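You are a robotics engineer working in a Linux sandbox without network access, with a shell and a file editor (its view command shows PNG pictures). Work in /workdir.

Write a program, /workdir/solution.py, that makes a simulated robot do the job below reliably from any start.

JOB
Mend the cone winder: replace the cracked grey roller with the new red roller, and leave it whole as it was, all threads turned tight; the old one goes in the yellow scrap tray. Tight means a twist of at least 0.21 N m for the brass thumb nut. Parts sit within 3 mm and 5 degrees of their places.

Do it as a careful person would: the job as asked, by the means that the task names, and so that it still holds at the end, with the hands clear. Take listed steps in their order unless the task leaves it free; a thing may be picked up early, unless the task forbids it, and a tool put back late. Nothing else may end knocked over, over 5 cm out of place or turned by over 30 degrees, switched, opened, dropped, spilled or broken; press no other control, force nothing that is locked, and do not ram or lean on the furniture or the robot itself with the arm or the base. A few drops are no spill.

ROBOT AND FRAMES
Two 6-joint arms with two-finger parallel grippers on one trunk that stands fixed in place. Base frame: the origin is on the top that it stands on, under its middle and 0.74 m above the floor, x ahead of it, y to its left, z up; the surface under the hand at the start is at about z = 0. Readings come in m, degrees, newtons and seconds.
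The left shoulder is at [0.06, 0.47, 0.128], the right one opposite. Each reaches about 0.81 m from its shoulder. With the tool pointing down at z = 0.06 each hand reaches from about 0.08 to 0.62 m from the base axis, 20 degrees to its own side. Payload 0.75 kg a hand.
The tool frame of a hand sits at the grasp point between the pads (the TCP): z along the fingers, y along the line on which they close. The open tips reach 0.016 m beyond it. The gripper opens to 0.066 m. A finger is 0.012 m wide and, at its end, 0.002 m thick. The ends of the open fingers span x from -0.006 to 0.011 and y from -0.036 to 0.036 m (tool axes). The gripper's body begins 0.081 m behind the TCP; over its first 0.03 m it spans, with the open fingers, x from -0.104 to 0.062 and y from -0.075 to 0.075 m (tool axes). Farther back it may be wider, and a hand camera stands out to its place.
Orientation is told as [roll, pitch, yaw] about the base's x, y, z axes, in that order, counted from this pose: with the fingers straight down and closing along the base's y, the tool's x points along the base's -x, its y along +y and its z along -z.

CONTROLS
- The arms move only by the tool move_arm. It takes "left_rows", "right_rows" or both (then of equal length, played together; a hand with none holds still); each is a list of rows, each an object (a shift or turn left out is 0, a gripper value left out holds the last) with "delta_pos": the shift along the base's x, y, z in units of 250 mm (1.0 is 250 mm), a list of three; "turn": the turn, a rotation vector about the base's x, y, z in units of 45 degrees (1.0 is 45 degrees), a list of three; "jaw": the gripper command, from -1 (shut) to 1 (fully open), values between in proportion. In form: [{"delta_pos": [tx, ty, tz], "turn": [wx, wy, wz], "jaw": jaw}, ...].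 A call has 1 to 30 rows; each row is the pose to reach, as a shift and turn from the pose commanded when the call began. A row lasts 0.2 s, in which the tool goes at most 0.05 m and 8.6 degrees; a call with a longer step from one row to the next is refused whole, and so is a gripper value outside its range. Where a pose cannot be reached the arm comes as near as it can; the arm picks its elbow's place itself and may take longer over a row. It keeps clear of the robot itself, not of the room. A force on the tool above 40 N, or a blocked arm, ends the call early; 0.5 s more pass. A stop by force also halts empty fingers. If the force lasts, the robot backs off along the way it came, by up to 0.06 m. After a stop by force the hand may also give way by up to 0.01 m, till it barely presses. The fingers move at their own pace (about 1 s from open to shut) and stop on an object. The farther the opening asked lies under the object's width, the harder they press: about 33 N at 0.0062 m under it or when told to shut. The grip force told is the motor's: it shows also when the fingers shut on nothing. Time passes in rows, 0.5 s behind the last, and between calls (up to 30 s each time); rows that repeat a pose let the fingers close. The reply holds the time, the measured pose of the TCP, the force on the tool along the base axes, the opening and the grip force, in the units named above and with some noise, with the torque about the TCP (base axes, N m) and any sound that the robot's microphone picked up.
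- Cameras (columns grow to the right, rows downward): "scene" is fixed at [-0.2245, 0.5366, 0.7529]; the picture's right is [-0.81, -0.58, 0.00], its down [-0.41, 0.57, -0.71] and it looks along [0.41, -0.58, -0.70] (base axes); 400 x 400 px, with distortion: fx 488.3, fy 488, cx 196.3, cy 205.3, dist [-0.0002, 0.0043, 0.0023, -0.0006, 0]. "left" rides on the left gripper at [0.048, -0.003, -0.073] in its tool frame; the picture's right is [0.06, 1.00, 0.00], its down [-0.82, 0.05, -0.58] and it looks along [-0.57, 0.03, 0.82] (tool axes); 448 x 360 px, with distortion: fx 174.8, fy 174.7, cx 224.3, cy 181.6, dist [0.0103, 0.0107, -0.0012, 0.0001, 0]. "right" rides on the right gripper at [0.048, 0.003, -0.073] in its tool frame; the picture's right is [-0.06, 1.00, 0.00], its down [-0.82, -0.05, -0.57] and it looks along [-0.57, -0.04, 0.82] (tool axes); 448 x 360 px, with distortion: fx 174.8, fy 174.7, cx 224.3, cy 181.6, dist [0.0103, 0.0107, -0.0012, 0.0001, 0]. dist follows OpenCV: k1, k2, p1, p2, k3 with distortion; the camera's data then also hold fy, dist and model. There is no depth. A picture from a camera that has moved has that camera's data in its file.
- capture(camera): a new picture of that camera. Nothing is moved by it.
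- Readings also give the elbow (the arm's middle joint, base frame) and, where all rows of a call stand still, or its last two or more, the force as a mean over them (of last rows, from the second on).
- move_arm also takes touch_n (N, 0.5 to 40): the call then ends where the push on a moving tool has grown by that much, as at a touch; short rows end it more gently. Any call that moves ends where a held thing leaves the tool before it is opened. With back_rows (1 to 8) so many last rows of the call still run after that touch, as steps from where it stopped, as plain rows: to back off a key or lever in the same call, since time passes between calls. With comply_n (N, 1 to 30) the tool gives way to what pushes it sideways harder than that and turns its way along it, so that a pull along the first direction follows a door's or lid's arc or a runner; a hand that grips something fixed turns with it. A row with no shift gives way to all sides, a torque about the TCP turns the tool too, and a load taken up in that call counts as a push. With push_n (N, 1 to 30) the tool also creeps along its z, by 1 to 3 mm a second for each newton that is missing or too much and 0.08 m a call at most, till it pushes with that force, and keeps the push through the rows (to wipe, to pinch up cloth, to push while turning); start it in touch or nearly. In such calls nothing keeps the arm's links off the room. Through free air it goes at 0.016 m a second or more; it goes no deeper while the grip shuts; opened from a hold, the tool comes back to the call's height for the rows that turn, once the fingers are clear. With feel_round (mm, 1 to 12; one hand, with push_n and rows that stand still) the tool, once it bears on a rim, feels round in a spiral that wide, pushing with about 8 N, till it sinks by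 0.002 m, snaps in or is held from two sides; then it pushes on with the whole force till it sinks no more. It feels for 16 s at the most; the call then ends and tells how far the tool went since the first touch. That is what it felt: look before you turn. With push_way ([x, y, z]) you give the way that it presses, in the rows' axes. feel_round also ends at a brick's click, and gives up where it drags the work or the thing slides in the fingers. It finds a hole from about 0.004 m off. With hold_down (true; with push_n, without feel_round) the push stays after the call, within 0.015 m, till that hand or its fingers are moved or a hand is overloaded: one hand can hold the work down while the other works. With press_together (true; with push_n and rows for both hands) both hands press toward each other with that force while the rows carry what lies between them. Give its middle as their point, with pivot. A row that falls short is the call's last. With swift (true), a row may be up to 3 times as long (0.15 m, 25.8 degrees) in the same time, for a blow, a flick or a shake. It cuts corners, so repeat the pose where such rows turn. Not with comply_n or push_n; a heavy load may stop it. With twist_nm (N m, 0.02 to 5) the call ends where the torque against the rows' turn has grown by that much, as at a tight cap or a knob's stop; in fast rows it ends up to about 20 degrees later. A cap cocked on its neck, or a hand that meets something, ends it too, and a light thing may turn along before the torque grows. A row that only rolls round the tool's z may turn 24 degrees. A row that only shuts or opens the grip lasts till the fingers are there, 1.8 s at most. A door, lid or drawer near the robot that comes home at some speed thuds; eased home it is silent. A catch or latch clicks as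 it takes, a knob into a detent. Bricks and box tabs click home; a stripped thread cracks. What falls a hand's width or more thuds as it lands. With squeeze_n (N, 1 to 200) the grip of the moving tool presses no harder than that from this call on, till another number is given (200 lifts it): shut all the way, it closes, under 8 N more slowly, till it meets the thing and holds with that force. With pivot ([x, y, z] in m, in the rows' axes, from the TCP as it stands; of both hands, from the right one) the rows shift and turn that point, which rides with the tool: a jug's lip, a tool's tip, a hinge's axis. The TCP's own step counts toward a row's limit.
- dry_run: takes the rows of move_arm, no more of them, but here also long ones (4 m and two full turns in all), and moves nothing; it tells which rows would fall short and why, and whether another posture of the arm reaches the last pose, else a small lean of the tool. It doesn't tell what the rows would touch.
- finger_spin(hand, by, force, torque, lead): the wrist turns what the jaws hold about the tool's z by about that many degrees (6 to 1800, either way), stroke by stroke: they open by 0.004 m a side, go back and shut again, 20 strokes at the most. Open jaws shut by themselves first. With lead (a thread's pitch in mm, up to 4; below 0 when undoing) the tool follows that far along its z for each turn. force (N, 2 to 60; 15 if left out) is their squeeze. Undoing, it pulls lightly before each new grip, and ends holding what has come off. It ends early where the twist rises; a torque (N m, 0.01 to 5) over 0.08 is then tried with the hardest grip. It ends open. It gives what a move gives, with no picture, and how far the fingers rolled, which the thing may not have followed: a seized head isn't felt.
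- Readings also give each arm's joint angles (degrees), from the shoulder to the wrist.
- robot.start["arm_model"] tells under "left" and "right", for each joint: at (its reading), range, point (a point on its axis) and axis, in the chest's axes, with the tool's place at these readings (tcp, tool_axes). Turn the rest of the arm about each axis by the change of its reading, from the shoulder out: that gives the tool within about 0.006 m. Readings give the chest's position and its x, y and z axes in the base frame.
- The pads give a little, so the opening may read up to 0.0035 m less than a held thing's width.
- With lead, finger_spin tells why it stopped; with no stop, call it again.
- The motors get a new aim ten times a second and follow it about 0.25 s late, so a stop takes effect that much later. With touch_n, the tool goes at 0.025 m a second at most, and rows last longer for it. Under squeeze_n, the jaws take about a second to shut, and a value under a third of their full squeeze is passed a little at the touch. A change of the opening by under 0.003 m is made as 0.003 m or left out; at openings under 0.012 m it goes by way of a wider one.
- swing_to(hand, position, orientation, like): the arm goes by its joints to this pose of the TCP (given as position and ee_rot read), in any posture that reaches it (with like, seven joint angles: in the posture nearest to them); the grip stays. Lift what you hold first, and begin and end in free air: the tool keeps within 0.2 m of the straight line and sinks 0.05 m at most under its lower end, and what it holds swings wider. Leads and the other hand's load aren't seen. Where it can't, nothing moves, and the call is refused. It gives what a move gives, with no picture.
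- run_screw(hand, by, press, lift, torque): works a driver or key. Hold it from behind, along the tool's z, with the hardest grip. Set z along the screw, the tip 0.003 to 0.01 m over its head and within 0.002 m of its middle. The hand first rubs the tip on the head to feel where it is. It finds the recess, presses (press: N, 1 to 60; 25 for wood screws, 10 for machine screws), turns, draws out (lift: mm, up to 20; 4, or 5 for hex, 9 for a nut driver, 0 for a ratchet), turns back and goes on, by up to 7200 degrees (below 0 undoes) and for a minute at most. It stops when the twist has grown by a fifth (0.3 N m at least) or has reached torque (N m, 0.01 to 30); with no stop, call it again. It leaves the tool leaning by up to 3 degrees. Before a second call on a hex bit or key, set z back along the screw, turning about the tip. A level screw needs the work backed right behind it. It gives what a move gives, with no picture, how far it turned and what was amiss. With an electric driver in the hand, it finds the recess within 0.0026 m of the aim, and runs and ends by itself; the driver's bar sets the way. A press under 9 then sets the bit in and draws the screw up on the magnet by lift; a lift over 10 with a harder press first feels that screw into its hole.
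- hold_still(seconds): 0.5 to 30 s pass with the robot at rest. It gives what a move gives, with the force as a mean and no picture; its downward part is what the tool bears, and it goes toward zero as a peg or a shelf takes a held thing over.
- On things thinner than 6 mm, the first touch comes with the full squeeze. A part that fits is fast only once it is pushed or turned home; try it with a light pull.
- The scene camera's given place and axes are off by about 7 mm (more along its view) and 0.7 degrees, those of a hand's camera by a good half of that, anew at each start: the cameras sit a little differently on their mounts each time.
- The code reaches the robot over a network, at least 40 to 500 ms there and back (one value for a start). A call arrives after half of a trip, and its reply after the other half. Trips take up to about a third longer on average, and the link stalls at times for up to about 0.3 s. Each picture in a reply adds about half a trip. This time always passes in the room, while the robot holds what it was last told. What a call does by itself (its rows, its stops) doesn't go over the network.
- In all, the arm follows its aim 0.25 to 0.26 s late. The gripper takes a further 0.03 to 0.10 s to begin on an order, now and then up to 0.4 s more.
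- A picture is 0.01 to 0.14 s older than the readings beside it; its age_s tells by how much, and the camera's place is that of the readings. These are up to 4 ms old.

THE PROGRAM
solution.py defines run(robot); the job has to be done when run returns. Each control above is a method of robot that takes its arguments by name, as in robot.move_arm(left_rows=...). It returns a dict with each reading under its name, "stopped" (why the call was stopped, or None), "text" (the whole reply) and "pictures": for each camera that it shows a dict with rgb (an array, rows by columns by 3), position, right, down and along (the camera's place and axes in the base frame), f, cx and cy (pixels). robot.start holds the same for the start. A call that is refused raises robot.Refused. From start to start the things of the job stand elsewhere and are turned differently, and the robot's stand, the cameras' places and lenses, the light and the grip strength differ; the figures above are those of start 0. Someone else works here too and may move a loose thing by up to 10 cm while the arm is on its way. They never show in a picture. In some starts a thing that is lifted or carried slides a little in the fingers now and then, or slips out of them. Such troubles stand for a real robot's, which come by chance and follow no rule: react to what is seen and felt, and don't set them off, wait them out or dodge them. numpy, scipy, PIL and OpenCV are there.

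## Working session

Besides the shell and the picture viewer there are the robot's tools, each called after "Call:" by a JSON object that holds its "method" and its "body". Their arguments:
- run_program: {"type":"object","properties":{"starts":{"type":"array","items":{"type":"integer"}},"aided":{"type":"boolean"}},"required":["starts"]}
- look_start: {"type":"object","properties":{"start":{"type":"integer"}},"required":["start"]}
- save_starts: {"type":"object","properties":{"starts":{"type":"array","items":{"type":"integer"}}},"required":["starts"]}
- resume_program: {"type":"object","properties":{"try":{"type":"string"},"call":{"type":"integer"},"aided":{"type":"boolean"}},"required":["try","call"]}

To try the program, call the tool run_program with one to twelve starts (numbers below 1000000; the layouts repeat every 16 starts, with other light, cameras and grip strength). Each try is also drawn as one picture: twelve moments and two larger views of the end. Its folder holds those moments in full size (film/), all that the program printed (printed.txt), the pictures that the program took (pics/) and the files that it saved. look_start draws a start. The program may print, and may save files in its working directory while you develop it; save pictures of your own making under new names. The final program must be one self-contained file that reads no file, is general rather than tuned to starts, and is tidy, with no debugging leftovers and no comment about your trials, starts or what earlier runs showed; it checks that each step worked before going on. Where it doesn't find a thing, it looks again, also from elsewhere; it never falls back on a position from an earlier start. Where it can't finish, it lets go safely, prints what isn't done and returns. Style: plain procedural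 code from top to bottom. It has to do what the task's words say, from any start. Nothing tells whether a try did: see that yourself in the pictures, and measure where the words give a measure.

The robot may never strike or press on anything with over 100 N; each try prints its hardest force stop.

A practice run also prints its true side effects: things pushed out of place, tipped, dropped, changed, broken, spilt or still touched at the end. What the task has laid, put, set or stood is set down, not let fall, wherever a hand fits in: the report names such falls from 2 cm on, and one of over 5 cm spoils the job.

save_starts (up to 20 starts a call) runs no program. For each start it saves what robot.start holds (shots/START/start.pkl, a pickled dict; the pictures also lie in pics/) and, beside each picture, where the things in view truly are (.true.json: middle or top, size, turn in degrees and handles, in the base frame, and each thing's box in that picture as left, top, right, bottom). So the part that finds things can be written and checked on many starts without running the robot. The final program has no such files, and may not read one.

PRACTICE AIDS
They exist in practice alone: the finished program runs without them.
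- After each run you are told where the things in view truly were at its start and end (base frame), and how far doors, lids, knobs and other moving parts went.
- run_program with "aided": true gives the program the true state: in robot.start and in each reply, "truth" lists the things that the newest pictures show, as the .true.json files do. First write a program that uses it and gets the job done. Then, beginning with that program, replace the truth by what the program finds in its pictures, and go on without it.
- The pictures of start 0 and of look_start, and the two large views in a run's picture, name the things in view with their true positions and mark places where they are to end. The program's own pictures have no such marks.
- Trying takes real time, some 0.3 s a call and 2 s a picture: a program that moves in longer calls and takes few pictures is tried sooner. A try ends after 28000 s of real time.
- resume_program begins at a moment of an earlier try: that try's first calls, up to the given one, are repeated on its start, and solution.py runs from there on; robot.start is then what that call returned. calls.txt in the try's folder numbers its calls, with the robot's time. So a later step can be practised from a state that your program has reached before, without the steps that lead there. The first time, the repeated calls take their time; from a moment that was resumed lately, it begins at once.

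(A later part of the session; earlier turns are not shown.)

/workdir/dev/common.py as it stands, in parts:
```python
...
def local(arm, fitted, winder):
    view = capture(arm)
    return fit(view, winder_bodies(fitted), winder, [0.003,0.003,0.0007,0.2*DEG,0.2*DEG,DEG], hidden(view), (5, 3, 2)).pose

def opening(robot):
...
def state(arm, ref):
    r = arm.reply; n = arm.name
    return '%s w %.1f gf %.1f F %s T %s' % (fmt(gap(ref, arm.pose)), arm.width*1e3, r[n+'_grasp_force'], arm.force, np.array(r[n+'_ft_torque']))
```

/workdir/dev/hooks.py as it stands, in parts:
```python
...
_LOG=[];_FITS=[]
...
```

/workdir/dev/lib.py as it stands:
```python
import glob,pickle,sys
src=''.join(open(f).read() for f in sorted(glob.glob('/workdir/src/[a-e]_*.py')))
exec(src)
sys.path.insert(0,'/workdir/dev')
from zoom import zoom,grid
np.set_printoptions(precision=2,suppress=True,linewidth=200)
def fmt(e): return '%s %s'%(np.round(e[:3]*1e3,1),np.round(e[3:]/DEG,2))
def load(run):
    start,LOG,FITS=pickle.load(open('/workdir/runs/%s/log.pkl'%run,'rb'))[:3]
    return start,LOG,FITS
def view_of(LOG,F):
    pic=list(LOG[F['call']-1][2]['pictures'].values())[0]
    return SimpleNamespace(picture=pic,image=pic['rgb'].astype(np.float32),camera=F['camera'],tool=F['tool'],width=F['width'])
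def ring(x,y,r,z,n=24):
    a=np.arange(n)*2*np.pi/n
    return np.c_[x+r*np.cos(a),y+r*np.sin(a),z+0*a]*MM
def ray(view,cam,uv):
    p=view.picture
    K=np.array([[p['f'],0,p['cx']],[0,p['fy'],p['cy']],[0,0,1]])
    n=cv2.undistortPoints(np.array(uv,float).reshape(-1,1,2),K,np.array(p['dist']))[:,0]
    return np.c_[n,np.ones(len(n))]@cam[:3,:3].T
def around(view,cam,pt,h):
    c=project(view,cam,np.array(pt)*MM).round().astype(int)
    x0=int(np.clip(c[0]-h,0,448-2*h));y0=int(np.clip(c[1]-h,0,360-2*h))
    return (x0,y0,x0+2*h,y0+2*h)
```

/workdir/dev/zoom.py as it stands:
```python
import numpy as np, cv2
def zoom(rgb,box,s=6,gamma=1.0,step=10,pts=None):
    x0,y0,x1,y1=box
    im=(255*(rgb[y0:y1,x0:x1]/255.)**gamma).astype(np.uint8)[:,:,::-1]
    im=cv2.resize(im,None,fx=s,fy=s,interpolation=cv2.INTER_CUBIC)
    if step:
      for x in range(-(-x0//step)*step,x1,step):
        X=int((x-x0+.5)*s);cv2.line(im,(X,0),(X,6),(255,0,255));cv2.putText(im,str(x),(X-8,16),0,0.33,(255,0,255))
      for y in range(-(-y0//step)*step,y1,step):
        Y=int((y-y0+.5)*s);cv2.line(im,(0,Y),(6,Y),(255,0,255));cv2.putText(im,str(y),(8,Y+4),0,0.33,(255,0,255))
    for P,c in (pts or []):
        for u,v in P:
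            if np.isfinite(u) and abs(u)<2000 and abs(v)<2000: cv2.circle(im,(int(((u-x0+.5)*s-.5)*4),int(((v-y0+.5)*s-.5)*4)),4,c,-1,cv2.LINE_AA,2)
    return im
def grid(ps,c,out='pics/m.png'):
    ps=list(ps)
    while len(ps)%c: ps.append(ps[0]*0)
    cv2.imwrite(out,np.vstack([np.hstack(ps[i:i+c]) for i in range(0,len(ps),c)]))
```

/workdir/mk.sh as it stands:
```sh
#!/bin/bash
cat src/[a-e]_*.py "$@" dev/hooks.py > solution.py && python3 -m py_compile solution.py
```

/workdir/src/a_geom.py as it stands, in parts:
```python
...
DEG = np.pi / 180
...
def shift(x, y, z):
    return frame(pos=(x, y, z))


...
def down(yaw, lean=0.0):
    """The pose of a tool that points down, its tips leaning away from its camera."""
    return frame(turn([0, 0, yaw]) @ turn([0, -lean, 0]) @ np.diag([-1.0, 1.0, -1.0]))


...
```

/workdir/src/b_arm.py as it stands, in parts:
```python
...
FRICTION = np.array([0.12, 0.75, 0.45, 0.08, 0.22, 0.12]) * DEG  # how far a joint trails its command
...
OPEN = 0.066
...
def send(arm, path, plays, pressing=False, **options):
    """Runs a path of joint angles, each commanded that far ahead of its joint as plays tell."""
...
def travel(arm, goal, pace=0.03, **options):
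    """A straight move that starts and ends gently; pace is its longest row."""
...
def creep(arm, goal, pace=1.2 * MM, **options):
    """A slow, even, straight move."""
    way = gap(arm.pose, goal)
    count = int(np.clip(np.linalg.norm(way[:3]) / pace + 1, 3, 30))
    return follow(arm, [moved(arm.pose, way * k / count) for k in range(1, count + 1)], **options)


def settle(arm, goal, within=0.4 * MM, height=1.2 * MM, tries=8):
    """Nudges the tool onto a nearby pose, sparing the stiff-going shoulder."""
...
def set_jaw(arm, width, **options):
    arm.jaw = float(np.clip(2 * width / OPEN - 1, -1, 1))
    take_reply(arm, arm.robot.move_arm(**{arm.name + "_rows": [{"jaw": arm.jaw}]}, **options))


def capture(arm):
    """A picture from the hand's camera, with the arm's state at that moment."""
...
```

Call:
{"method": "run_program", "body": {"starts": [8,13]}}

```text
start 8: the program ran to its end; ended at 347 s after 177 calls; force stops 0; side effects: none; picture: runs/009_start8/film.png
truly, at the start (base frame, m): blue winder base middle [0.166, 0.008, 0.052], turned -92.0 degrees; crank wheel middle [0.168, 0.053, 0.043], turned -92.0 degrees; new red roller middle [0.114, -0.26, 0.03], turned -107.0 degrees; bridge bar middle [0.165, -0.02, 0.044], turned -92.0 degrees; cream winding core middle [0.165, -0.02, 0.099], turned -92.0 degrees; brass thumb nut middle [0.118, -0.018, 0.055], turned -92.0 degrees; brass thumb nut middle [0.212, -0.022, 0.055], turned -92.0 degrees; cracked grey roller middle [0.165, -0.02, 0.042], turned -92.0 degrees; scrap top [0.195, 0.311, 0.004], turned -78.0 degrees; cone winder leaflet middle [0.418, -0.001, 0.133], turned -92.0 degrees; yellow scrap tray middle [0.195, 0.311, 0.013], turned -78.0 degrees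; spares board middle [0.114, -0.26, 0.003], turned -107.0 degrees
truly, at the end (base frame, m): blue winder base middle [0.166, 0.006, 0.052], turned -93.0 degrees; crank wheel middle [0.168, 0.051, 0.043], turned -93.0 degrees; new red roller middle [0.114, -0.26, 0.03], turned -107.0 degrees; bridge bar middle [0.165, -0.021, 0.044], turned -93.0 degrees; cream winding core middle [0.323, -0.501, 0.043], turned -179.0 degrees; brass thumb nut middle [0.118, -0.019, 0.055], turned -93.0 degrees; brass thumb nut middle [0.212, -0.023, 0.056], turned 86.0 degrees; cracked grey roller middle [0.165, -0.021, 0.042], turned -93.0 degrees; scrap top [0.195, 0.311, 0.004], turned -78.0 degrees; spares board middle [0.114, -0.26, 0.003], turned -107.0 degrees; yellow scrap tray middle [0.195, 0.311, 0.013], turned -78.0 degrees; blue towel middle [0.29, 0.566, 0.026], its own corners [[0.234, 0.48, 0.009], [0.267, 0.535, 0.001], [0.325, 0.65, 0.001], [0.23, 0.53, 0.014]], 16% lying open; cone winder leaflet middle [0.418, -0.001, 0.133], turned -92.0 degrees
pproached as far as the arm can: row 2 (row 2: joint 6 at its end (1 is at the shoulder); short by 0.004 m and 2.0 degrees)
   [170 move_arm t=341.2] stopped= None right hand out of reach, approached as far as the arm can: row 2 (row 2: joint 6 at its end (1 is at the shoulder); short by 0.005 m and 2.0 degrees)
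   [171 move_arm t=342.2] stopped= None right hand out of reach, approached as far as the arm can: row 2 (row 2: joint 6 at its end (1 is at the shoulder); short by 0.004 m and 2.0 degrees)
   [172 move_arm t=343.2] stopped= None right hand out of reach, approached as far as the arm can: row 2 (row 2: joint 6 at its end (1 is at the shoulder); short by 0.004 m and 2.0 degrees)
   [173 move_arm t=344.5] stopped= None right hand out of reach, approached as far as the arm can: row 3 (row 3: joint 6 at its end (1 is at the shoulder); short by 0.005 m and 3.0 degrees)
   [174 move_arm t=345.7] stopped= None right hand out of reach, approached as far as the arm can: row 3 (row 3: joint 6 at its end (1 is at the shoulder); short by 0.004 m and 3.0 degrees)
      fit call [175] nb 16 share 0.80 n 218  d [-0.1  3.5  1.3] [ 0.08  0.21 -0.13]
   [176 move_arm t=346.8] stopped= None right hand out of reach, approached as far as the arm can: row 1 (row 1: joint 6 at its end (1 is at the shoulder); short by 0.006 m and 4.0 degrees)
REFUSED move_arm row 1 steps farther than a row can; nothing moved
Traceback (most recent call last):
  File "solution.py", line 767, in run
    try: _run(_Proxy(robot))
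         ~~~~^^^^^^^^^^^^^^^
  File "solution.py", line 713, in run
    creep(arm, goal); settle(arm, goal); print(state(arm, goal))
                      ~~~~~~^^^^^^^^^^^
  File "solution.py", line 257, in settle
    if not send(arm, [arm.q + step * u for u in parts], [arm.play + (play - arm.play) * u for u in parts]):
           ~~~~^^^^^^^^^^^^^^^^^^^^^^^^^^^^^^^^^^^^^^^^^^^^^^^^^^^^^^^^^^^^^^^^^^^^^^^^^^^^^^^^^^^^^^^^^^^
  File "solution.py", line 203, in send
    take_reply(arm, arm.robot.move_arm(**{arm.name + "_rows": rows}, **options))
                    ~~~~~~~~~~~~~~~~~~^^^^^^^^^^^^^^^^^^^^^^^^^^^^^^^^^^^^^^^^^
  File "solution.py", line 744, in g
    try: r=f(**k)
           ~^^^^^
Refused: row 1 steps farther than a row can; nothing moved
cpu 5.8 calls 177 pics 21

start 13: the program ran to its end; ended at 277 s after 175 calls; force stops 0; side effects: none; picture: runs/009_start13/film.png
truly, at the start (base frame, m): blue winder base middle [0.184, -0.122, 0.052], turned -89.0 degrees; crank wheel middle [0.183, -0.077, 0.043], turned -89.0 degrees; new red roller middle [0.161, -0.335, 0.03], turned -55.0 degrees; bridge bar middle [0.184, -0.149, 0.044], turned -89.0 degrees; cream winding core middle [0.184, -0.149, 0.099], turned -89.0 degrees; brass thumb nut middle [0.137, -0.15, 0.055], turned -89.0 degrees; brass thumb nut middle [0.231, -0.148, 0.055], turned -89.0 degrees; cracked grey roller middle [0.184, -0.149, 0.042], turned -89.0 degrees; scrap top [0.104, 0.218, 0.004], turned -130.0 degrees; blue towel middle [0.29, 0.466, 0.026], its own corners [[0.234, 0.38, 0.009], [0.267, 0.435, 0.001], [0.325, 0.55, 0.001], [0.23, 0.43, 0.014]], 16% lying open; spares board middle [0.161, -0.335, 0.003], turned -55.0 degrees; cone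 winder leaflet middle [0.417, -0.056, 0.133], turned -94.0 degrees
truly, at the end (base frame, m): blue winder base middle [0.186, -0.122, 0.052], turned -89.0 degrees; crank wheel middle [0.185, -0.077, 0.043], turned -88.0 degrees; new red roller middle [0.161, -0.335, 0.03], turned -55.0 degrees; bridge bar middle [0.187, -0.15, 0.044], turned -89.0 degrees; cream winding core middle [0.332, -0.495, 0.043], turned -179.0 degrees; brass thumb nut middle [0.14, -0.151, 0.055], turned -89.0 degrees; brass thumb nut middle [0.234, -0.149, 0.056], turned 77.0 degrees; cracked grey roller middle [0.186, -0.15, 0.042], turned -89.0 degrees; scrap top [0.104, 0.218, 0.004], turned -130.0 degrees; spares board middle [0.161, -0.335, 0.003], turned -55.0 degrees; blue towel middle [0.29, 0.466, 0.026], its own corners [[0.234, 0.38, 0.009], [0.267, 0.435, 0.001], [0.325, 0.55, 0.001], [0.23, 0.43, 0.014]], 16% lying open; yellow scrap tray middle [0.104, 0.218, 0.013], turned -130.0 degrees; cone winder leaflet middle [0.417, -0.056, 0.133], turned -94.0 degrees
roached as far as the arm can: row 2 (row 2: joint 6 at its end (1 is at the shoulder); short by 0.004 m and 2.0 degrees)
   [168 move_arm t=271.5] stopped= None right hand out of reach, approached as far as the arm can: row 2 (row 2: joint 6 at its end (1 is at the shoulder); short by 0.004 m and 2.0 degrees)
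   [169 move_arm t=272.5] stopped= None right hand out of reach, approached as far as the arm can: row 2 (row 2: joint 6 at its end (1 is at the shoulder); short by 0.004 m and 2.0 degrees)
   [170 move_arm t=273.6] stopped= None right hand out of reach, approached as far as the arm can: row 2 (row 2: joint 6 at its end (1 is at the shoulder); short by 0.005 m and 2.0 degrees)
   [171 move_arm t=274.9] stopped= None right hand out of reach, approached as far as the arm can: row 3 (row 3: joint 6 at its end (1 is at the shoulder); short by 0.005 m and 2.0 degrees)
   [172 move_arm t=276.1] stopped= None right hand out of reach, approached as far as the arm can: row 3 (row 3: joint 6 at its end (1 is at the shoulder); short by 0.003 m and 3.0 degrees)
      fit call [173] nb 16 share 0.74 n 212  d [ 1.6  4.4 -0. ] [ 0.05 -0.1   0.33]
   [174 move_arm t=277.0] stopped= None right hand out of reach, approached as far as the arm can: row 1 (row 1: joint 6 at its end (1 is at the shoulder); short by 0.006 m and 4.0 degrees)
REFUSED move_arm row 12 steps farther than a row can; nothing moved
Traceback (most recent call last):
  File "solution.py", line 767, in run
    try: _run(_Proxy(robot))
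         ~~~~^^^^^^^^^^^^^^^
  File "solution.py", line 713, in run
    creep(arm, goal); settle(arm, goal); print(state(arm, goal))
                      ~~~~~~^^^^^^^^^^^
  File "solution.py", line 257, in settle
    if not send(arm, [arm.q + step * u for u in parts], [arm.play + (play - arm.play) * u for u in parts]):
           ~~~~^^^^^^^^^^^^^^^^^^^^^^^^^^^^^^^^^^^^^^^^^^^^^^^^^^^^^^^^^^^^^^^^^^^^^^^^^^^^^^^^^^^^^^^^^^^
  File "solution.py", line 203, in send
    take_reply(arm, arm.robot.move_arm(**{arm.name + "_rows": rows}, **options))
                    ~~~~~~~~~~~~~~~~~~^^^^^^^^^^^^^^^^^^^^^^^^^^^^^^^^^^^^^^^^^
  File "solution.py", line 744, in g
    try: r=f(**k)
           ~^^^^^
Refused: row 12 steps farther than a row can; nothing moved
cpu 5.7 calls 175 pics 19
```

```bash
cd /workdir && cut -c1-330 runs/009_start8/printed.txt | sed -n 10,50p; echo; cut -c1-330 runs/009_start13/printed.txt | sed -n 10,40p; python3 - <<'E'
exec(open('/workdir/dev/lib.py').read())
s,LOG,F=load('009_start8')
for i,(n,k,r) in enumerate(LOG):
    if n=='finger_spin': print(i+1,r['text']);print(r.keys());break
print(s['arm_model']['right']['range'])
for i,(n,k,r) in enumerate(LOG):
    if n=='finger_spin' or i in (44,45,46,47,48): print(i+1,n,r.get('right_joint angles'),r.get('right_ee_rot'),r.get('clock'))
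E
```

```text
fingers [-7.9  7.1  0.5] [-0.2   0.01  0.02] cal [-5.5  7.7  0.7] [-0.06 -0.16  0.1 ] [-0.   -0.97  0.33 -0.71 -2.86  0.98  0.    0.05  0.03  0.33  0.17  0.  ] [179.14 -22.68] -93.00563459858162 [6.74 1.39 1.08 2.35 2.43 1.01 1.02 1.12 1.94]
      fit call [23] nb 20 share 0.93 n 352  d [ 0.7 -0.3  0.1] [-0.04 -0.19 -0.05]
      fit call [37] nb 17 share 0.83 n 331  d [-0.7 -0.6  0.6] [0.13 0.05 0.1 ]
[ 0.1 -0.  -0.1] [-0.25  0.18 -0.34] w 42.4 gf 0.1 F [-3.8 -9.3 -6.9] T [0.26 0.01 0.  ]
[1.  0.3 0.9] [-0.26  0.04 -0.34] w 27.0 gf 32.9 F [-2.4 -6.3 -0.2] T [ 0.22 -0.13 -0.01]
   [48 finger_spin t=154.8] stopped= the force on the tool changed by as much as was asked; the commanded pose is now the measured one stopped: the force on the tool changed by as much as was asked; the commanded pose is now the measured one | fingers rolled: -181.0 | strokes: 3
[-0.   2.9  1.3] [   1.42    0.9  -158.44] w 65.9 gf 0.0 F [-4.6 -8.9 -5.9] T [ 0.16 -0.09 -0.3 ]
   [50 finger_spin t=205.1] stopped= the force on the tool changed by as much as was asked; the commanded pose is now the measured one stopped: the force on the tool changed by as much as was asked; the commanded pose is now the measured one | fingers rolled: -1.0 | strokes: 1
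[-0.7  0.8 31. ] [   0.83   -1.44 -157.58] w 65.9 gf 0.1 F [ -4.2 -13.1  -5.6] T [ 0.36 -0.09  0.05]
   [52 finger_spin t=209.2] stopped= the jaws are shut, and hold nothing fingers rolled: 0.0 | strokes: 0 | stopped: the jaws are shut, and hold nothing
[-0.1  1.7 33.2] [   1.24   -1.57 -157.56] w 0.0 gf 26.2 F [ 1.1 -0.3 -0.3] T [-0.05  0.13  0.02]
   [58 move_arm t=213.8] stopped= None right hand out of reach, approached as far as the arm can: row 2 (row 2: joint 6 at its end (1 is at the shoulder); short by 0.007 m and 2.0 degrees)
   [59 move_arm t=214.9] stopped= None right hand out of reach, approached as far as the arm can: row 2 (row 2: joint 6 at its end (1 is at the shoulder); short by 0.007 m and 2.0 degrees)
   [60 move_arm t=215.9] stopped= None right hand out of reach, approached as far as the arm can: row 2 (row 2: joint 6 at its end (1 is at the shoulder); short by 0.007 m and 2.0 degrees)
   [61 move_arm t=217.0] stopped= None right hand out of reach, approached as far as the arm can: row 2 (row 2: joint 6 at its end (1 is at the shoulder); short by 0.007 m and 2.0 degrees)
   [62 move_arm t=218.0] stopped= None right hand out of reach, approached as far as the arm can: row 2 (row 2: joint 6 at its end (1 is at the shoulder); short by 0.007 m and 2.0 degrees)
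   [63 move_arm t=219.1] stopped= None right hand out of reach, approached as far as the arm can: row 2 (row 2: joint 6 at its end (1 is at the shoulder); short by 0.007 m and 2.0 degrees)
   [64 move_arm t=220.1] stopped= None right hand out of reach, approached as far as the arm can: row 2 (row 2: joint 6 at its end (1 is at the shoulder); short by 0.006 m and 2.0 degrees)
   [65 move_arm t=221.1] stopped= None right hand out of reach, approached as far as the arm can: row 2 (row 2: joint 6 at its end (1 is at the shoulder); short by 0.007 m and 2.0 degrees)
   [66 move_arm t=222.4] stopped= None right hand out of reach, approached as far as the arm can: row 2 (row 2: joint 6 at its end (1 is at the shoulder); short by 0.007 m and 2.0 degrees)
   [67 move_arm t=223.4] stopped= None right hand out of reach, approached as far as the arm can: row 2 (row 2: joint 6 at its end (1 is at the shoulder); short by 0.006 m and 2.0 degrees)
   [68 move_arm t=224.4] stopped= None right hand out of reach, approached as far as the arm can: row 2 (row 2: joint 6 at its end (1 is at the shoulder); short by 0.006 m and 2.0 degrees)
   [69 move_arm t=225.5] stopped= None right hand out of reach, approached as far as the arm can: row 2 (row 2: joint 6 at its end (1 is at the shoulder); short by 0.007 m and 2.0 degrees)
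   [70 move_arm t=226.5] stopped= None right hand out of reach, approached as far as the arm can: row 2 (row 2: joint 6 at its end (1 is at the shoulder); short by 0.006 m and 2.0 degrees)
   [71 move_arm t=227.6] stopped= None right hand out of reach, approached as far as the arm can: row 2 (row 2: joint 6 at its end (1 is at the shoulder); short by 0.007 m and 2.0 degrees)
   [72 move_arm t=228.6] stopped= None right hand out of reach, approached as far as the arm can: row 2 (row 2: joint 6 at its end (1 is at the shoulder); short by 0.007 m and 2.0 degrees)
   [73 move_arm t=229.7] stopped= None right hand out of reach, approached as far as the arm can: row 2 (row 2: joint 6 at its end (1 is at the shoulder); short by 0.007 m and 2.0 degrees)
   [74 move_arm t=230.7] stopped= None right hand out of reach, approached as far as the arm can: row 2 (row 2: joint 6 at its end (1 is at the shoulder); short by 0.007 m and 2.0 degrees)
   [75 move_arm t=231.7] stopped= None right hand out of reach, approached as far as the arm can: row 2 (row 2: joint 6 at its end (1 is at the shoulder); short by 0.006 m and 2.0 degrees)
   [76 move_arm t=232.8] stopped= None right hand out of reach, approached as far as the arm can: row 2 (row 2: joint 6 at its end (1 is at the shoulder); short by 0.006 m and 2.0 degrees)
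   [77 move_arm t=233.8] stopped= None right hand out of reach, approached as far as the arm can: row 2 (row 2: joint 6 at its end (1 is at the shoulder); short by 0.006 m and 2.0 degrees)
   [78 move_arm t=234.9] stopped= None right hand out of reach, approached as far as the arm can: row 2 (row 2: joint 6 at its end (1 is at the shoulder); short by 0.006 m and 2.0 degrees)
   [79 move_arm t=236.1] stopped= None right hand out of reach, approached as far as the arm can: row 2 (row 2: joint 6 at its end (1 is at the shoulder); short by 0.004 m and 1.0 degrees)
   [80 move_arm t=237.2] stopped= None right hand out of reach, approached as far as the arm can: row 2 (row 2: joint 6 at its end (1 is at the shoulder); short by 0.004 m and 1.0 degrees)
   [82 move_arm t=238.2] stopped= None right hand out of reach, approached as far as the arm can: row 1 (row 1: joint 6 at its end (1 is at the shoulder); short by 0.013 m and 4.0 degrees)
   [84 move_arm t=241.3] stopped= None right hand out of reach, approached as far as the arm can: row 2 (row 2: joint 6 at its end (1 is at the shoulder); short by 0.004 m and 1.0 degrees)
   [86 move_arm t=242.5] stopped= None right hand out of reach, approached as far as the arm can: row 2 (row 2: joint 6 at its end (1 is at the shoulder); short by 0.004 m and 1.0 degrees)
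   [87 move_arm t=243.7] stopped= None right hand out of reach, approached as far as the arm can: row 3 (row 3: joint 6 at its end (1 is at the shoulder); short by 0.002 m and 3.0 degrees)
   [88 move_arm t=245.0] stopped= None right hand out of reach, approached as far as the arm can: row 3 (row 3: joint 6 at its end (1 is at the shoulder); short by 0.002 m and 3.0 degrees)
   [89 move_arm t=246.2] stopped= None right hand out of reach, approached as far as the arm can: row 3 (row 3: joint 6 at its end (1 is at the shoulder); short by 0.002 m and 4.0 degrees)
   [90 move_arm t=247.4] stopped= None right hand out of reach, approached as far as the arm can: row 3 (row 3: joint 6 at its end (1 is at the shoulder); short by 0.002 m and 4.0 degrees)

fingers [-2.9  2.2 -1.8] [-0.09  0.38  0.05] cal [ 0.4  2.2 -1.9] [-0.01  0.36  0.05] [-0.   -0.49  0.35 -3.02  0.69  0.77  0.    0.02  0.03  0.15  0.33 -0.  ] [ 185.28 -154.62] -90.09188018536295 [9.4  1.06 0.76 1.16 1.54 0.79 0.98 0.76 0.94]
      fit call [23] nb 20 share 0.96 n 379  d [ 0.4 -0.4  0. ] [ 0.02 -0.08  0.05]
      fit call [40] nb 17 share 0.83 n 360  d [-0.6 -0.2  0.4] [ 0.2  -0.04 -0.05]
[ 0.3  0.2 -1.2] [-0.2   0.25 -0.03] w 42.8 gf 0.1 F [ 6.  9. -2.] T [0.1  0.01 0.  ]
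[ 1.1 -0.7 -1. ] [-0.34  0.11 -0.03] w 26.9 gf 33.2 F [ 5.9  9.  -0.9] T [-0.42  0.12  0.01]
   [51 finger_spin t=148.3] stopped= the arm has no room for the strokes fingers rolled: -173.0 | strokes: 5 | stopped: the arm has no room for the strokes
[-0.7 -2.4 -1.8] [   2.08   -1.82 -175.4 ] w 26.5 gf 22.2 F [4.5 2.7 0. ] T [ 0.01  0.19 -0.14]
   [55 move_arm t=152.0] stopped= stopped in row 5 (right hand): the held thing left the tool; the commanded pose is now the measured one stopped in row 5 (right hand): the held thing left the tool; the commanded pose is now the measured one
   [57 move_arm t=153.6] stopped= None right hand out of reach, approached as far as the arm can: row 4 (row 4: joint 6 at its end (1 is at the shoulder); short by 0.003 m and 1.0 degrees)
   [58 move_arm t=154.6] stopped= None right hand out of reach, approached as far as the arm can: row 2 (row 2: joint 6 at its end (1 is at the shoulder); short by 0.005 m and 2.0 degrees)
   [59 move_arm t=155.6] stopped= None right hand out of reach, approached as far as the arm can: row 2 (row 2: joint 6 at its end (1 is at the shoulder); short by 0.005 m and 2.0 degrees)
   [60 move_arm t=156.6] stopped= None right hand out of reach, approached as far as the arm can: row 2 (row 2: joint 6 at its end (1 is at the shoulder); short by 0.005 m and 2.0 degrees)
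   [61 move_arm t=157.6] stopped= None right hand out of reach, approached as far as the arm can: row 2 (row 2: joint 6 at its end (1 is at the shoulder); short by 0.004 m and 2.0 degrees)
   [62 move_arm t=158.6] stopped= None right hand out of reach, approached as far as the arm can: row 2 (row 2: joint 6 at its end (1 is at the shoulder); short by 0.005 m and 2.0 degrees)
   [63 move_arm t=159.6] stopped= None right hand out of reach, approached as far as the arm can: row 2 (row 2: joint 6 at its end (1 is at the shoulder); short by 0.005 m and 2.0 degrees)
   [64 move_arm t=160.6] stopped= None right hand out of reach, approached as far as the arm can: row 2 (row 2: joint 6 at its end (1 is at the shoulder); short by 0.004 m and 2.0 degrees)
   [65 move_arm t=161.6] stopped= None right hand out of reach, approached as far as the arm can: row 2 (row 2: joint 6 at its end (1 is at the shoulder); short by 0.005 m and 2.0 degrees)
   [66 move_arm t=162.6] stopped= None right hand out of reach, approached as far as the arm can: row 2 (row 2: joint 6 at its end (1 is at the shoulder); short by 0.004 m and 2.0 degrees)
   [67 move_arm t=163.6] stopped= None right hand out of reach, approached as far as the arm can: row 2 (row 2: joint 6 at its end (1 is at the shoulder); short by 0.005 m and 2.0 degrees)
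   [68 move_arm t=164.6] stopped= None right hand out of reach, approached as far as the arm can: row 2 (row 2: joint 6 at its end (1 is at the shoulder); short by 0.004 m and 2.0 degrees)
   [69 move_arm t=165.6] stopped= None right hand out of reach, approached as far as the arm can: row 2 (row 2: joint 6 at its end (1 is at the shoulder); short by 0.004 m and 2.0 degrees)
   [70 move_arm t=166.6] stopped= None right hand out of reach, approached as far as the arm can: row 2 (row 2: joint 6 at its end (1 is at the shoulder); short by 0.004 m and 2.0 degrees)
   [71 move_arm t=167.6] stopped= None right hand out of reach, approached as far as the arm can: row 2 (row 2: joint 6 at its end (1 is at the shoulder); short by 0.004 m and 2.0 degrees)
   [72 move_arm t=168.6] stopped= None right hand out of reach, approached as far as the arm can: row 2 (row 2: joint 6 at its end (1 is at the shoulder); short by 0.005 m and 2.0 degrees)
   [73 move_arm t=169.6] stopped= None right hand out of reach, approached as far as the arm can: row 2 (row 2: joint 6 at its end (1 is at the shoulder); short by 0.004 m and 2.0 degrees)
   [74 move_arm t=170.6] stopped= None right hand out of reach, approached as far as the arm can: row 2 (row 2: joint 6 at its end (1 is at the shoulder); short by 0.005 m and 2.0 degrees)
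   [75 move_arm t=171.6] stopped= None right hand out of reach, approached as far as the arm can: row 2 (row 2: joint 6 at its end (1 is at the shoulder); short by 0.005 m and 2.0 degrees)
   [76 move_arm t=172.6] stopped= None right hand out of reach, approached as far as the arm can: row 2 (row 2: joint 6 at its end (1 is at the shoulder); short by 0.004 m and 2.0 degrees)
   [77 move_arm t=173.6] stopped= None right hand out of reach, approached as far as the arm can: row 2 (row 2: joint 6 at its end (1 is at the shoulder); short by 0.005 m and 2.0 degrees)
   [78 move_arm t=174.6] stopped= None right hand out of reach, approached as far as the arm can: row 2 (row 2: joint 6 at its end (1 is at the shoulder); short by 0.005 m and 2.0 degrees)
   [79 move_arm t=175.6] stopped= None right hand out of reach, approached as far as the arm can: row 2 (row 2: joint 6 at its end (1 is at the shoulder); short by 0.005 m and 2.0 degrees)
48 clock: 154.8
left_position: [0.2473, 0.3327, 0.2831]
left_ee_rot: [-0.4, -0.3, -29.8]
left_contact_force: [0.4, 0.2, 0.4]
left_ft_torque: [0.03, 0.01, -0.02]
left_gripper_width: 0.0659
left_grasp_force: 0.0
left_joint angles: [35.9, -23.3, 0.0, 102.6, 0.3, 100.4, 6.2]
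left_elbow: [0.0082, 0.5073, 0.4269]
right_position: [0.2203, -0.0285, 0.0681]
right_ee_rot: [0.0, -2.1, -115.6]
right_contact_force: [-4.6, -8.9, -5.9]
right_ft_torque: [0.16, -0.09, -0.3]
right_gripper_width: 0.0659
right_grasp_force: 0.0
right_joint angles: [70.0, 27.9, 0.0, 81.1, 0.2, 73.0, -174.5]
right_elbow: [0.1259, -0.289, 0.3649]
chest position: [0.0, -0.0001, 0.1281]
chest axes: [[1.0, 0.0, 0.0], [0.0, 1.0, 0.0], [0.0, 0.0, 1.0]]
stopped: the force on the tool changed by as much as was asked; the commanded pose is now the measured one
fingers rolled: -181.0
strokes: 3
dict_keys(['stopped', 'text', 'clock', 'left_position', 'left_ee_rot', 'left_contact_force', 'left_ft_torque', 'left_gripper_width', 'left_grasp_force', 'left_joint angles', 'left_elbow', 'right_position', 'right_ee_rot', 'right_contact_force', 'right_ft_torque', 'right_gripper_width', 'right_grasp_force', 'right_joint angles', 'right_elbow', 'chest position', 'chest axes', 'fingers rolled', 'strokes', 'pictures'])
[[-175.0, 175.0], [-104.0, 70.0], [0.0, 0.0], [2.0, 178.0], [-175.0, 175.0], [-105.0, 126.0], [-175.0, 175.0]]
45 capture None None None
46 move_arm [69.6, 28.3, 0.0, 80.5, 0.6, 74.4, 26.9] [-1.0, 3.1, 42.5] 100.2
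47 capture None None None
48 finger_spin [70.0, 27.9, 0.0, 81.1, 0.2, 73.0, -174.5] [0.0, -2.1, -115.6] 154.8
49 capture None None None
50 finger_spin [70.2, 27.0, 0.0, 76.7, -0.3, 80.1, -175.1] [0.6, -3.7, -114.7] 205.1
52 finger_spin [70.2, 27.0, 0.0, 76.3, -0.6, 80.4, -175.0] [0.9, -3.6, -114.7] 209.2
```

```bash
cd /workdir && python3 - <<'E'
exec(open('/workdir/dev/lib.py').read())
s,LOG,F=load('009_start8')
for n in ('left','right'):
    m=s['arm_model'][n]
    d=np.array(m['tcp'])-m['point'][6]; print(np.array(m['tool_axes'])@d*1e3, np.array(m['tool_axes'])@m['axis'][6]*1e3)
E
cat > dev/x3.py <<'E'

def roll(arm, angle, step=8*DEG, **options):
    count = int(np.ceil(abs(angle) / step))
    play = arm.play.copy(); play[5] = np.sign(angle) * FRICTION[5]
    path = [arm.q + np.r_[0, 0, 0, 0, 0, angle * k / count] for k in range(1, count + 1)]
    return send(arm, path, [play] * count, **options)

def truth(r, name):
    return [t for t in r.get('truth', []) if name in t.get('name', str(t))]

def run(robot):
    global _VERBOSE
    _VERBOSE = False
    left, arm, winder, fitted = opening(robot)
    travel(arm, winder @ shift(0, 0, 0.17) @ down(40 * DEG))
    for k in range(9):
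        local(arm, fitted, winder); set_jaw(arm, [0.066, 0.05, 0.033, 0.02][k % 4]); roll(arm, -22 * DEG)
    y = 0.047
    arm.jaw = 2 * 0.040 / OPEN - 1
    travel(arm, winder @ shift(0, y, 0.125) @ down(90 * DEG))
    travel(arm, winder @ shift(0, y, 0.095) @ down(90 * DEG))
    winder = local(arm, fitted, winder)
    goal = winder @ shift(0, y, 0.070) @ down(90 * DEG)
    creep(arm, goal); settle(arm, goal); print(state(arm, goal))
    roll(arm, 50 * DEG)
    for k in range(24):
        set_jaw(arm, 0, squeeze_n=200 if k == 0 else 15); print('shut', state(arm, goal))
        roll(arm, -100 * DEG); print('turn', state(arm, goal))
        set_jaw(arm, 0.036)
        roll(arm, 100 * DEG)
        capture(arm); r = _LOG[-1][2]
        if k == 0: print(r.get('truth'))
        print(k, [(t['middle'], t.get('turn')) for t in r['truth'] if 'nut' in t['name'] or 'base' in t['name']])
E
./mk.sh dev/common.py dev/x3.py; python3 -c "
import json;print(json.load(open('/workdir/shots/0/pics/000_scene.true.json')))" | cut -c1-600
```

```text
[ 0.05  0.09 95.  ] [  -0.81    0.01 -999.91]
[ 0.06 -0.04 95.01] [  0.81   0.01 999.99]
{'time_s': 0.0, 'things': [{'name': 'blue winder base', 'centre': [0.163, 0.037, 0.052], 'size': [0.22, 0.13, 0.103], 'yaw': -79.0, 'tilt': 0, 'foot_top_z': [0.0, 0.103], 'box': [132, 174, 234, 294]}, {'name': 'crank wheel', 'centre': [0.155, 0.082, 0.043], 'size': [0.104, 0.104, 0.05], 'yaw': -79.0, 'tilt': 0, 'foot_top_z': [0.018, 0.068], 'box': [148, 229, 202, 276]}, {'name': 'new red roller', 'centre': [0.213, -0.262, 0.03], 'size': [0.04, 0.04, 0.048], 'yaw': -116.0, 'tilt': 0, 'foot_top_z': [0.006, 0.054], 'box': [235, 138, 252, 161]}, {'name': 'bridge bar', 'centre': [0.169, 0.01, 0.044
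```

```bash
cd /workdir && sed -i "s/(t\['middle'\], t.get('turn')) for t in r\['truth'\]/(t['centre'], t.get('yaw'), t['tilt']) for t in (r['truth']['things'] if isinstance(r['truth'],dict) else r['truth'])/; s/if k == 0: print(r.get('truth'))/pass/" dev/x3.py && ./mk.sh dev/common.py dev/x3.py
```

```text
(no output)
```

Call:
{"method": "run_program", "body": {"starts": [8,13], "aided": true}}

```text
start 8: the program ran to its end; ended at 380 s after 199 calls; force stops 0; side effects: none; picture: runs/010_start8/film.png
truly, at the start (base frame, m): blue winder base middle [0.166, 0.008, 0.052], turned -92.0 degrees; crank wheel middle [0.168, 0.053, 0.043], turned -92.0 degrees; new red roller middle [0.114, -0.26, 0.03], turned -107.0 degrees; bridge bar middle [0.165, -0.02, 0.044], turned -92.0 degrees; cream winding core middle [0.165, -0.02, 0.099], turned -92.0 degrees; brass thumb nut middle [0.118, -0.018, 0.055], turned -92.0 degrees; brass thumb nut middle [0.212, -0.022, 0.055], turned -92.0 degrees; cracked grey roller middle [0.165, -0.02, 0.042], turned -92.0 degrees; scrap top [0.195, 0.311, 0.004], turned -78.0 degrees; cone winder leaflet middle [0.418, -0.001, 0.133], turned -92.0 degrees; yellow scrap tray middle [0.195, 0.311, 0.013], turned -78.0 degrees; spares board middle [0.114, -0.26, 0.003], turned -107.0 degrees
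truly, at the end (base frame, m): blue winder base middle [0.166, 0.006, 0.052], turned -93.0 degrees; crank wheel middle [0.168, 0.051, 0.043], turned -93.0 degrees; new red roller middle [0.114, -0.26, 0.03], turned -107.0 degrees; bridge bar middle [0.164, -0.021, 0.044], turned -93.0 degrees; cream winding core middle [0.33, -0.501, 0.043], turned -175.0 degrees; brass thumb nut middle [0.117, -0.019, 0.055], turned -93.0 degrees; brass thumb nut middle [0.212, -0.024, 0.061], turned -63.0 degrees; cracked grey roller middle [0.164, -0.021, 0.042], turned -93.0 degrees; scrap top [0.195, 0.311, 0.004], turned -78.0 degrees; cone winder leaflet middle [0.418, -0.001, 0.133], turned -92.0 degrees; spares board middle [0.114, -0.26, 0.003], turned -107.0 degrees; yellow scrap tray middle [0.195, 0.311, 0.013], turned -78.0 degrees; blue towel middle [0.29, 0.566, 0.026], its own corners [[0.234, 0.48, 0.009], [0.267, 0.535, 0.001], [0.325, 0.65, 0.001], [0.23, 0.53, 0.014]], 16% lying open
 [ -7.11  -3.26 -49.84] w 26.0 gf 12.2 F [ -5.4 -14.7  -0.3] T [ 0.26 -0.21  0.01]
turn [-2.3 -1.3  6.9] [-7.25  3.34 49.53] w 25.8 gf 15.4 F [-1.5 -2.4  5. ] T [-0.21  0.24 -0.1 ]
16 [([0.166, 0.006, 0.052], -93.0, 0), ([0.117, -0.019, 0.055], -93.0, 0), ([0.211, -0.024, 0.06], 24.0, 0)]
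shut [-2.4 -0.3  7.7] [ -7.11  -3.5  -49.74] w 26.0 gf 12.9 F [ -5.3 -15.1  -0.2] T [ 0.32 -0.28  0.06]
turn [-2.2 -1.4  7.2] [-7.52  3.46 49.55] w 25.8 gf 12.5 F [2.6 8.7 8.8] T [-0.36  0.36 -0.1 ]
17 [([0.166, 0.006, 0.052], -93.0, 0), ([0.117, -0.019, 0.055], -93.0, 0), ([0.211, -0.024, 0.06], 115.0, 0)]
shut [-1.9 -0.6  6.5] [ -7.33  -3.52 -49.56] w 26.2 gf 12.6 F [ -4.5 -10.1   1.5] T [ 0.19 -0.2   0.05]
turn [-1.6 -1.2  6.1] [-7.44  3.48 49.74] w 25.8 gf 15.7 F [-2.9 -5.6  1.3] T [ 0.07 -0.08 -0.05]
18 [([0.166, 0.006, 0.052], -93.0, 0), ([0.117, -0.019, 0.055], -93.0, 0), ([0.211, -0.024, 0.06], -155.0, 0)]
shut [-1.3 -0.9  6.5] [ -7.48  -3.77 -49.77] w 27.0 gf 15.9 F [ -7.7 -22.1   0.4] T [ 0.38 -0.26  0.02]
turn [-1.3 -0.6  6.4] [-7.77  3.46 49.77] w 26.0 gf 13.4 F [-3.1 -7.1  0.4] T [-0.16  0.04 -0.05]
19 [([0.166, 0.006, 0.052], -93.0, 0), ([0.117, -0.019, 0.055], -93.0, 0), ([0.211, -0.024, 0.061], -64.0, 0)]
shut [-2.6  0.2  7.3] [ -7.61  -3.83 -49.58] w 26.0 gf 13.3 F [ -7.1 -17.9   0.2] T [ 0.45  0.   -0.04]
turn [-2.1 -1.   6.4] [-8.06  3.46 49.49] w 26.0 gf 13.3 F [-0.3 -0.4  5.1] T [-0.31  0.28 -0.11]
20 [([0.166, 0.006, 0.052], -93.0, 0), ([0.117, -0.019, 0.055], -93.0, 0), ([0.211, -0.024, 0.061], 25.0, 0)]
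shut [-1.9 -0.8  7.2] [ -7.79  -3.97 -49.6 ] w 26.4 gf 13.1 F [ -6.9 -17.8  -0.6] T [ 0.36 -0.26  0.06]
turn [-1.8 -0.8  6.5] [-8.1   3.42 49.99] w 26.0 gf 15.3 F [-3.2 -7.3  1.4] T [-0.23  0.07 -0.03]
21 [([0.166, 0.006, 0.052], -93.0, 0), ([0.117, -0.019, 0.055], -93.0, 0), ([0.211, -0.024, 0.061], 116.0, 0)]
shut [-1.8 -0.6  6.7] [ -7.93  -4.24 -49.61] w 26.8 gf 12.1 F [-4.8 -8.   0.2] T [ 0.   -0.2   0.04]
turn [-1.9 -0.9  6.4] [-8.43  3.52 49.72] w 26.0 gf 15.2 F [-2.4 -4.4  1.8] T [-0.28  0.18 -0.09]
22 [([0.166, 0.006, 0.052], -93.0, 0), ([0.117, -0.019, 0.055], -93.0, 0), ([0.211, -0.024, 0.061], -154.0, 0)]
shut [-1.3 -1.3  6.7] [ -8.21  -4.31 -49.83] w 27.2 gf 16.3 F [ -4.3 -14.5   0.3] T [ 0.42 -0.12 -0.01]
turn [-1.4 -0.9  6.5] [-8.65  3.63 50.13] w 26.2 gf 13.3 F [-4.1 -7.7  1.9] T [-0.31 -0.01 -0.02]
23 [([0.166, 0.006, 0.052], -93.0, 0), ([0.117, -0.019, 0.055], -93.0, 0), ([0.212, -0.024, 0.061], -63.0, 0)]
cpu 4.1 calls 199 pics 44

start 13: the program ran to its end; ended at 357 s after 200 calls; force stops 0; side effects: none; picture: runs/010_start13/film.png
truly, at the start (base frame, m): blue winder base middle [0.184, -0.122, 0.052], turned -89.0 degrees; crank wheel middle [0.183, -0.077, 0.043], turned -89.0 degrees; new red roller middle [0.161, -0.335, 0.03], turned -55.0 degrees; bridge bar middle [0.184, -0.149, 0.044], turned -89.0 degrees; cream winding core middle [0.184, -0.149, 0.099], turned -89.0 degrees; brass thumb nut middle [0.137, -0.15, 0.055], turned -89.0 degrees; brass thumb nut middle [0.231, -0.148, 0.055], turned -89.0 degrees; cracked grey roller middle [0.184, -0.149, 0.042], turned -89.0 degrees; scrap top [0.104, 0.218, 0.004], turned -130.0 degrees; blue towel middle [0.29, 0.466, 0.026], its own corners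 [[0.234, 0.38, 0.009], [0.267, 0.435, 0.001], [0.325, 0.55, 0.001], [0.23, 0.43, 0.014]], 16% lying open; spares board middle [0.161, -0.335, 0.003], turned -55.0 degrees; cone winder leaflet middle [0.417, -0.056, 0.133], turned -94.0 degrees
truly, at the end (base frame, m): blue winder base middle [0.184, -0.122, 0.052], turned -89.0 degrees; crank wheel middle [0.183, -0.077, 0.043], turned -89.0 degrees; new red roller middle [0.161, -0.335, 0.03], turned -55.0 degrees; bridge bar middle [0.184, -0.149, 0.044], turned -89.0 degrees; cream winding core middle [0.334, -0.494, 0.043], turned -180.0 degrees; brass thumb nut middle [0.137, -0.15, 0.055], turned -89.0 degrees; brass thumb nut middle [0.232, -0.148, 0.061], turned -59.0 degrees; cracked grey roller middle [0.184, -0.149, 0.042], turned -89.0 degrees; scrap top [0.104, 0.218, 0.004], turned -130.0 degrees; cone winder leaflet middle [0.417, -0.056, 0.133], turned -94.0 degrees; spares board middle [0.161, -0.335, 0.003], turned -55.0 degrees; blue towel middle [0.29, 0.466, 0.026], its own corners [[0.234, 0.38, 0.009], [0.267, 0.435, 0.001], [0.325, 0.55, 0.001], [0.23, 0.43, 0.014]], 16% lying open; yellow scrap tray middle [0.104, 0.218, 0.013], turned -130.0 degrees
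6], -62.0, 0)]
shut [-0.3  1.3  6.6] [ -2.78   3.54 -47.74] w 25.8 gf 12.6 F [ 0.  -1.   3.5] T [-0.31  0.37  0.02]
turn [ 0.1 -1.8  6.4] [ 0.91  5.03 51.43] w 25.5 gf 15.4 F [-3.8 -7.7  2.8] T [-0.25 -0.01 -0.1 ]
16 [([0.184, -0.122, 0.052], -89.0, 0), ([0.137, -0.15, 0.055], -89.0, 0), ([0.231, -0.148, 0.06], 29.0, 0)]
shut [-1.2  2.2  6.2] [ -2.65   3.82 -47.92] w 25.8 gf 12.3 F [-2.1  0.1  0.6] T [ 0.17 -0.32 -0.07]
turn [-0.2 -2.1  5.5] [ 0.82  4.98 51.44] w 25.5 gf 16.4 F [-3.7 -7.3  1.8] T [-0.17 -0.01 -0.09]
17 [([0.184, -0.122, 0.052], -89.0, 0), ([0.137, -0.15, 0.055], -89.0, 0), ([0.231, -0.148, 0.06], 119.0, 0)]
shut [-0.9  2.   5.4] [ -2.34   4.6  -47.87] w 25.8 gf 12.8 F [0.7 2.4 3.4] T [-0.23  0.35  0.01]
turn [-0.3 -2.1  4.7] [ 1.45  5.11 51.74] w 25.5 gf 16.4 F [ 1.5 -3.5  5.8] T [-0.59  0.13 -0.12]
18 [([0.184, -0.122, 0.052], -89.0, 0), ([0.137, -0.15, 0.055], -89.0, 0), ([0.231, -0.148, 0.06], -152.0, 0)]
shut [-1.   2.1  4.7] [ -2.08   4.95 -47.94] w 25.8 gf 12.9 F [3.4 6.6 4.7] T [-0.43  0.14  0.07]
turn [-0.6 -2.4  4. ] [ 2.06  5.31 51.64] w 25.8 gf 16.8 F [3.  0.3 3.6] T [-0.59  0.2  -0.03]
19 [([0.184, -0.122, 0.052], -89.0, 0), ([0.137, -0.15, 0.055], -89.0, 0), ([0.231, -0.148, 0.061], -62.0, 0)]
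shut [0.1 0.8 4.9] [ -2.13   4.95 -47.45] w 26.2 gf 12.7 F [-5.6 -7.2  0.2] T [ 0.39 -0.41  0.05]
turn [ 0.3 -1.3  4.1] [ 2.16  4.89 51.58] w 25.8 gf 15.6 F [ 0.9 -0.9  3.9] T [-0.57  0.14 -0.1 ]
20 [([0.184, -0.122, 0.052], -89.0, 0), ([0.137, -0.15, 0.055], -89.0, 0), ([0.231, -0.148, 0.061], 28.0, 0)]
shut [-1.1  1.9  4.5] [ -1.71   5.35 -47.72] w 26.2 gf 13.0 F [-0.7  1.9  2.9] T [-0.06 -0.13  0.05]
turn [-0.7 -2.5  3.9] [ 2.58  5.46 51.54] w 25.8 gf 16.2 F [2.7 0.5 5.4] T [-0.58  0.27 -0.05]
21 [([0.184, -0.122, 0.052], -89.0, 0), ([0.137, -0.15, 0.055], -89.0, 0), ([0.231, -0.148, 0.061], 118.0, 0)]
shut [-0.1  1.   4.3] [ -1.68   5.68 -47.9 ] w 26.2 gf 12.6 F [2.5 4.4 2.7] T [-0.22  0.26  0.  ]
turn [ 0.  -1.9  4. ] [ 2.85  5.14 51.57] w 25.8 gf 16.1 F [ 0.1 -3.1  2. ] T [-0.45  0.16 -0.08]
22 [([0.184, -0.122, 0.052], -89.0, 0), ([0.137, -0.15, 0.055], -89.0, 0), ([0.231, -0.148, 0.061], -151.0, 0)]
shut [-1.   1.9  4.3] [ -1.44   6.02 -47.78] w 25.8 gf 12.3 F [-1.2 -1.4  0.7] T [ 0.32 -0.11 -0.09]
turn [-0.1 -2.5  3.6] [ 3.45  5.35 51.67] w 25.5 gf 14.8 F [-1.6 -7.8  1.3] T [ 0.06 -0.02 -0.13]
23 [([0.184, -0.122, 0.052], -89.0, 0), ([0.137, -0.15, 0.055], -89.0, 0), ([0.232, -0.148, 0.061], -59.0, 0)]
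cpu 4.3 calls 200 pics 44
```

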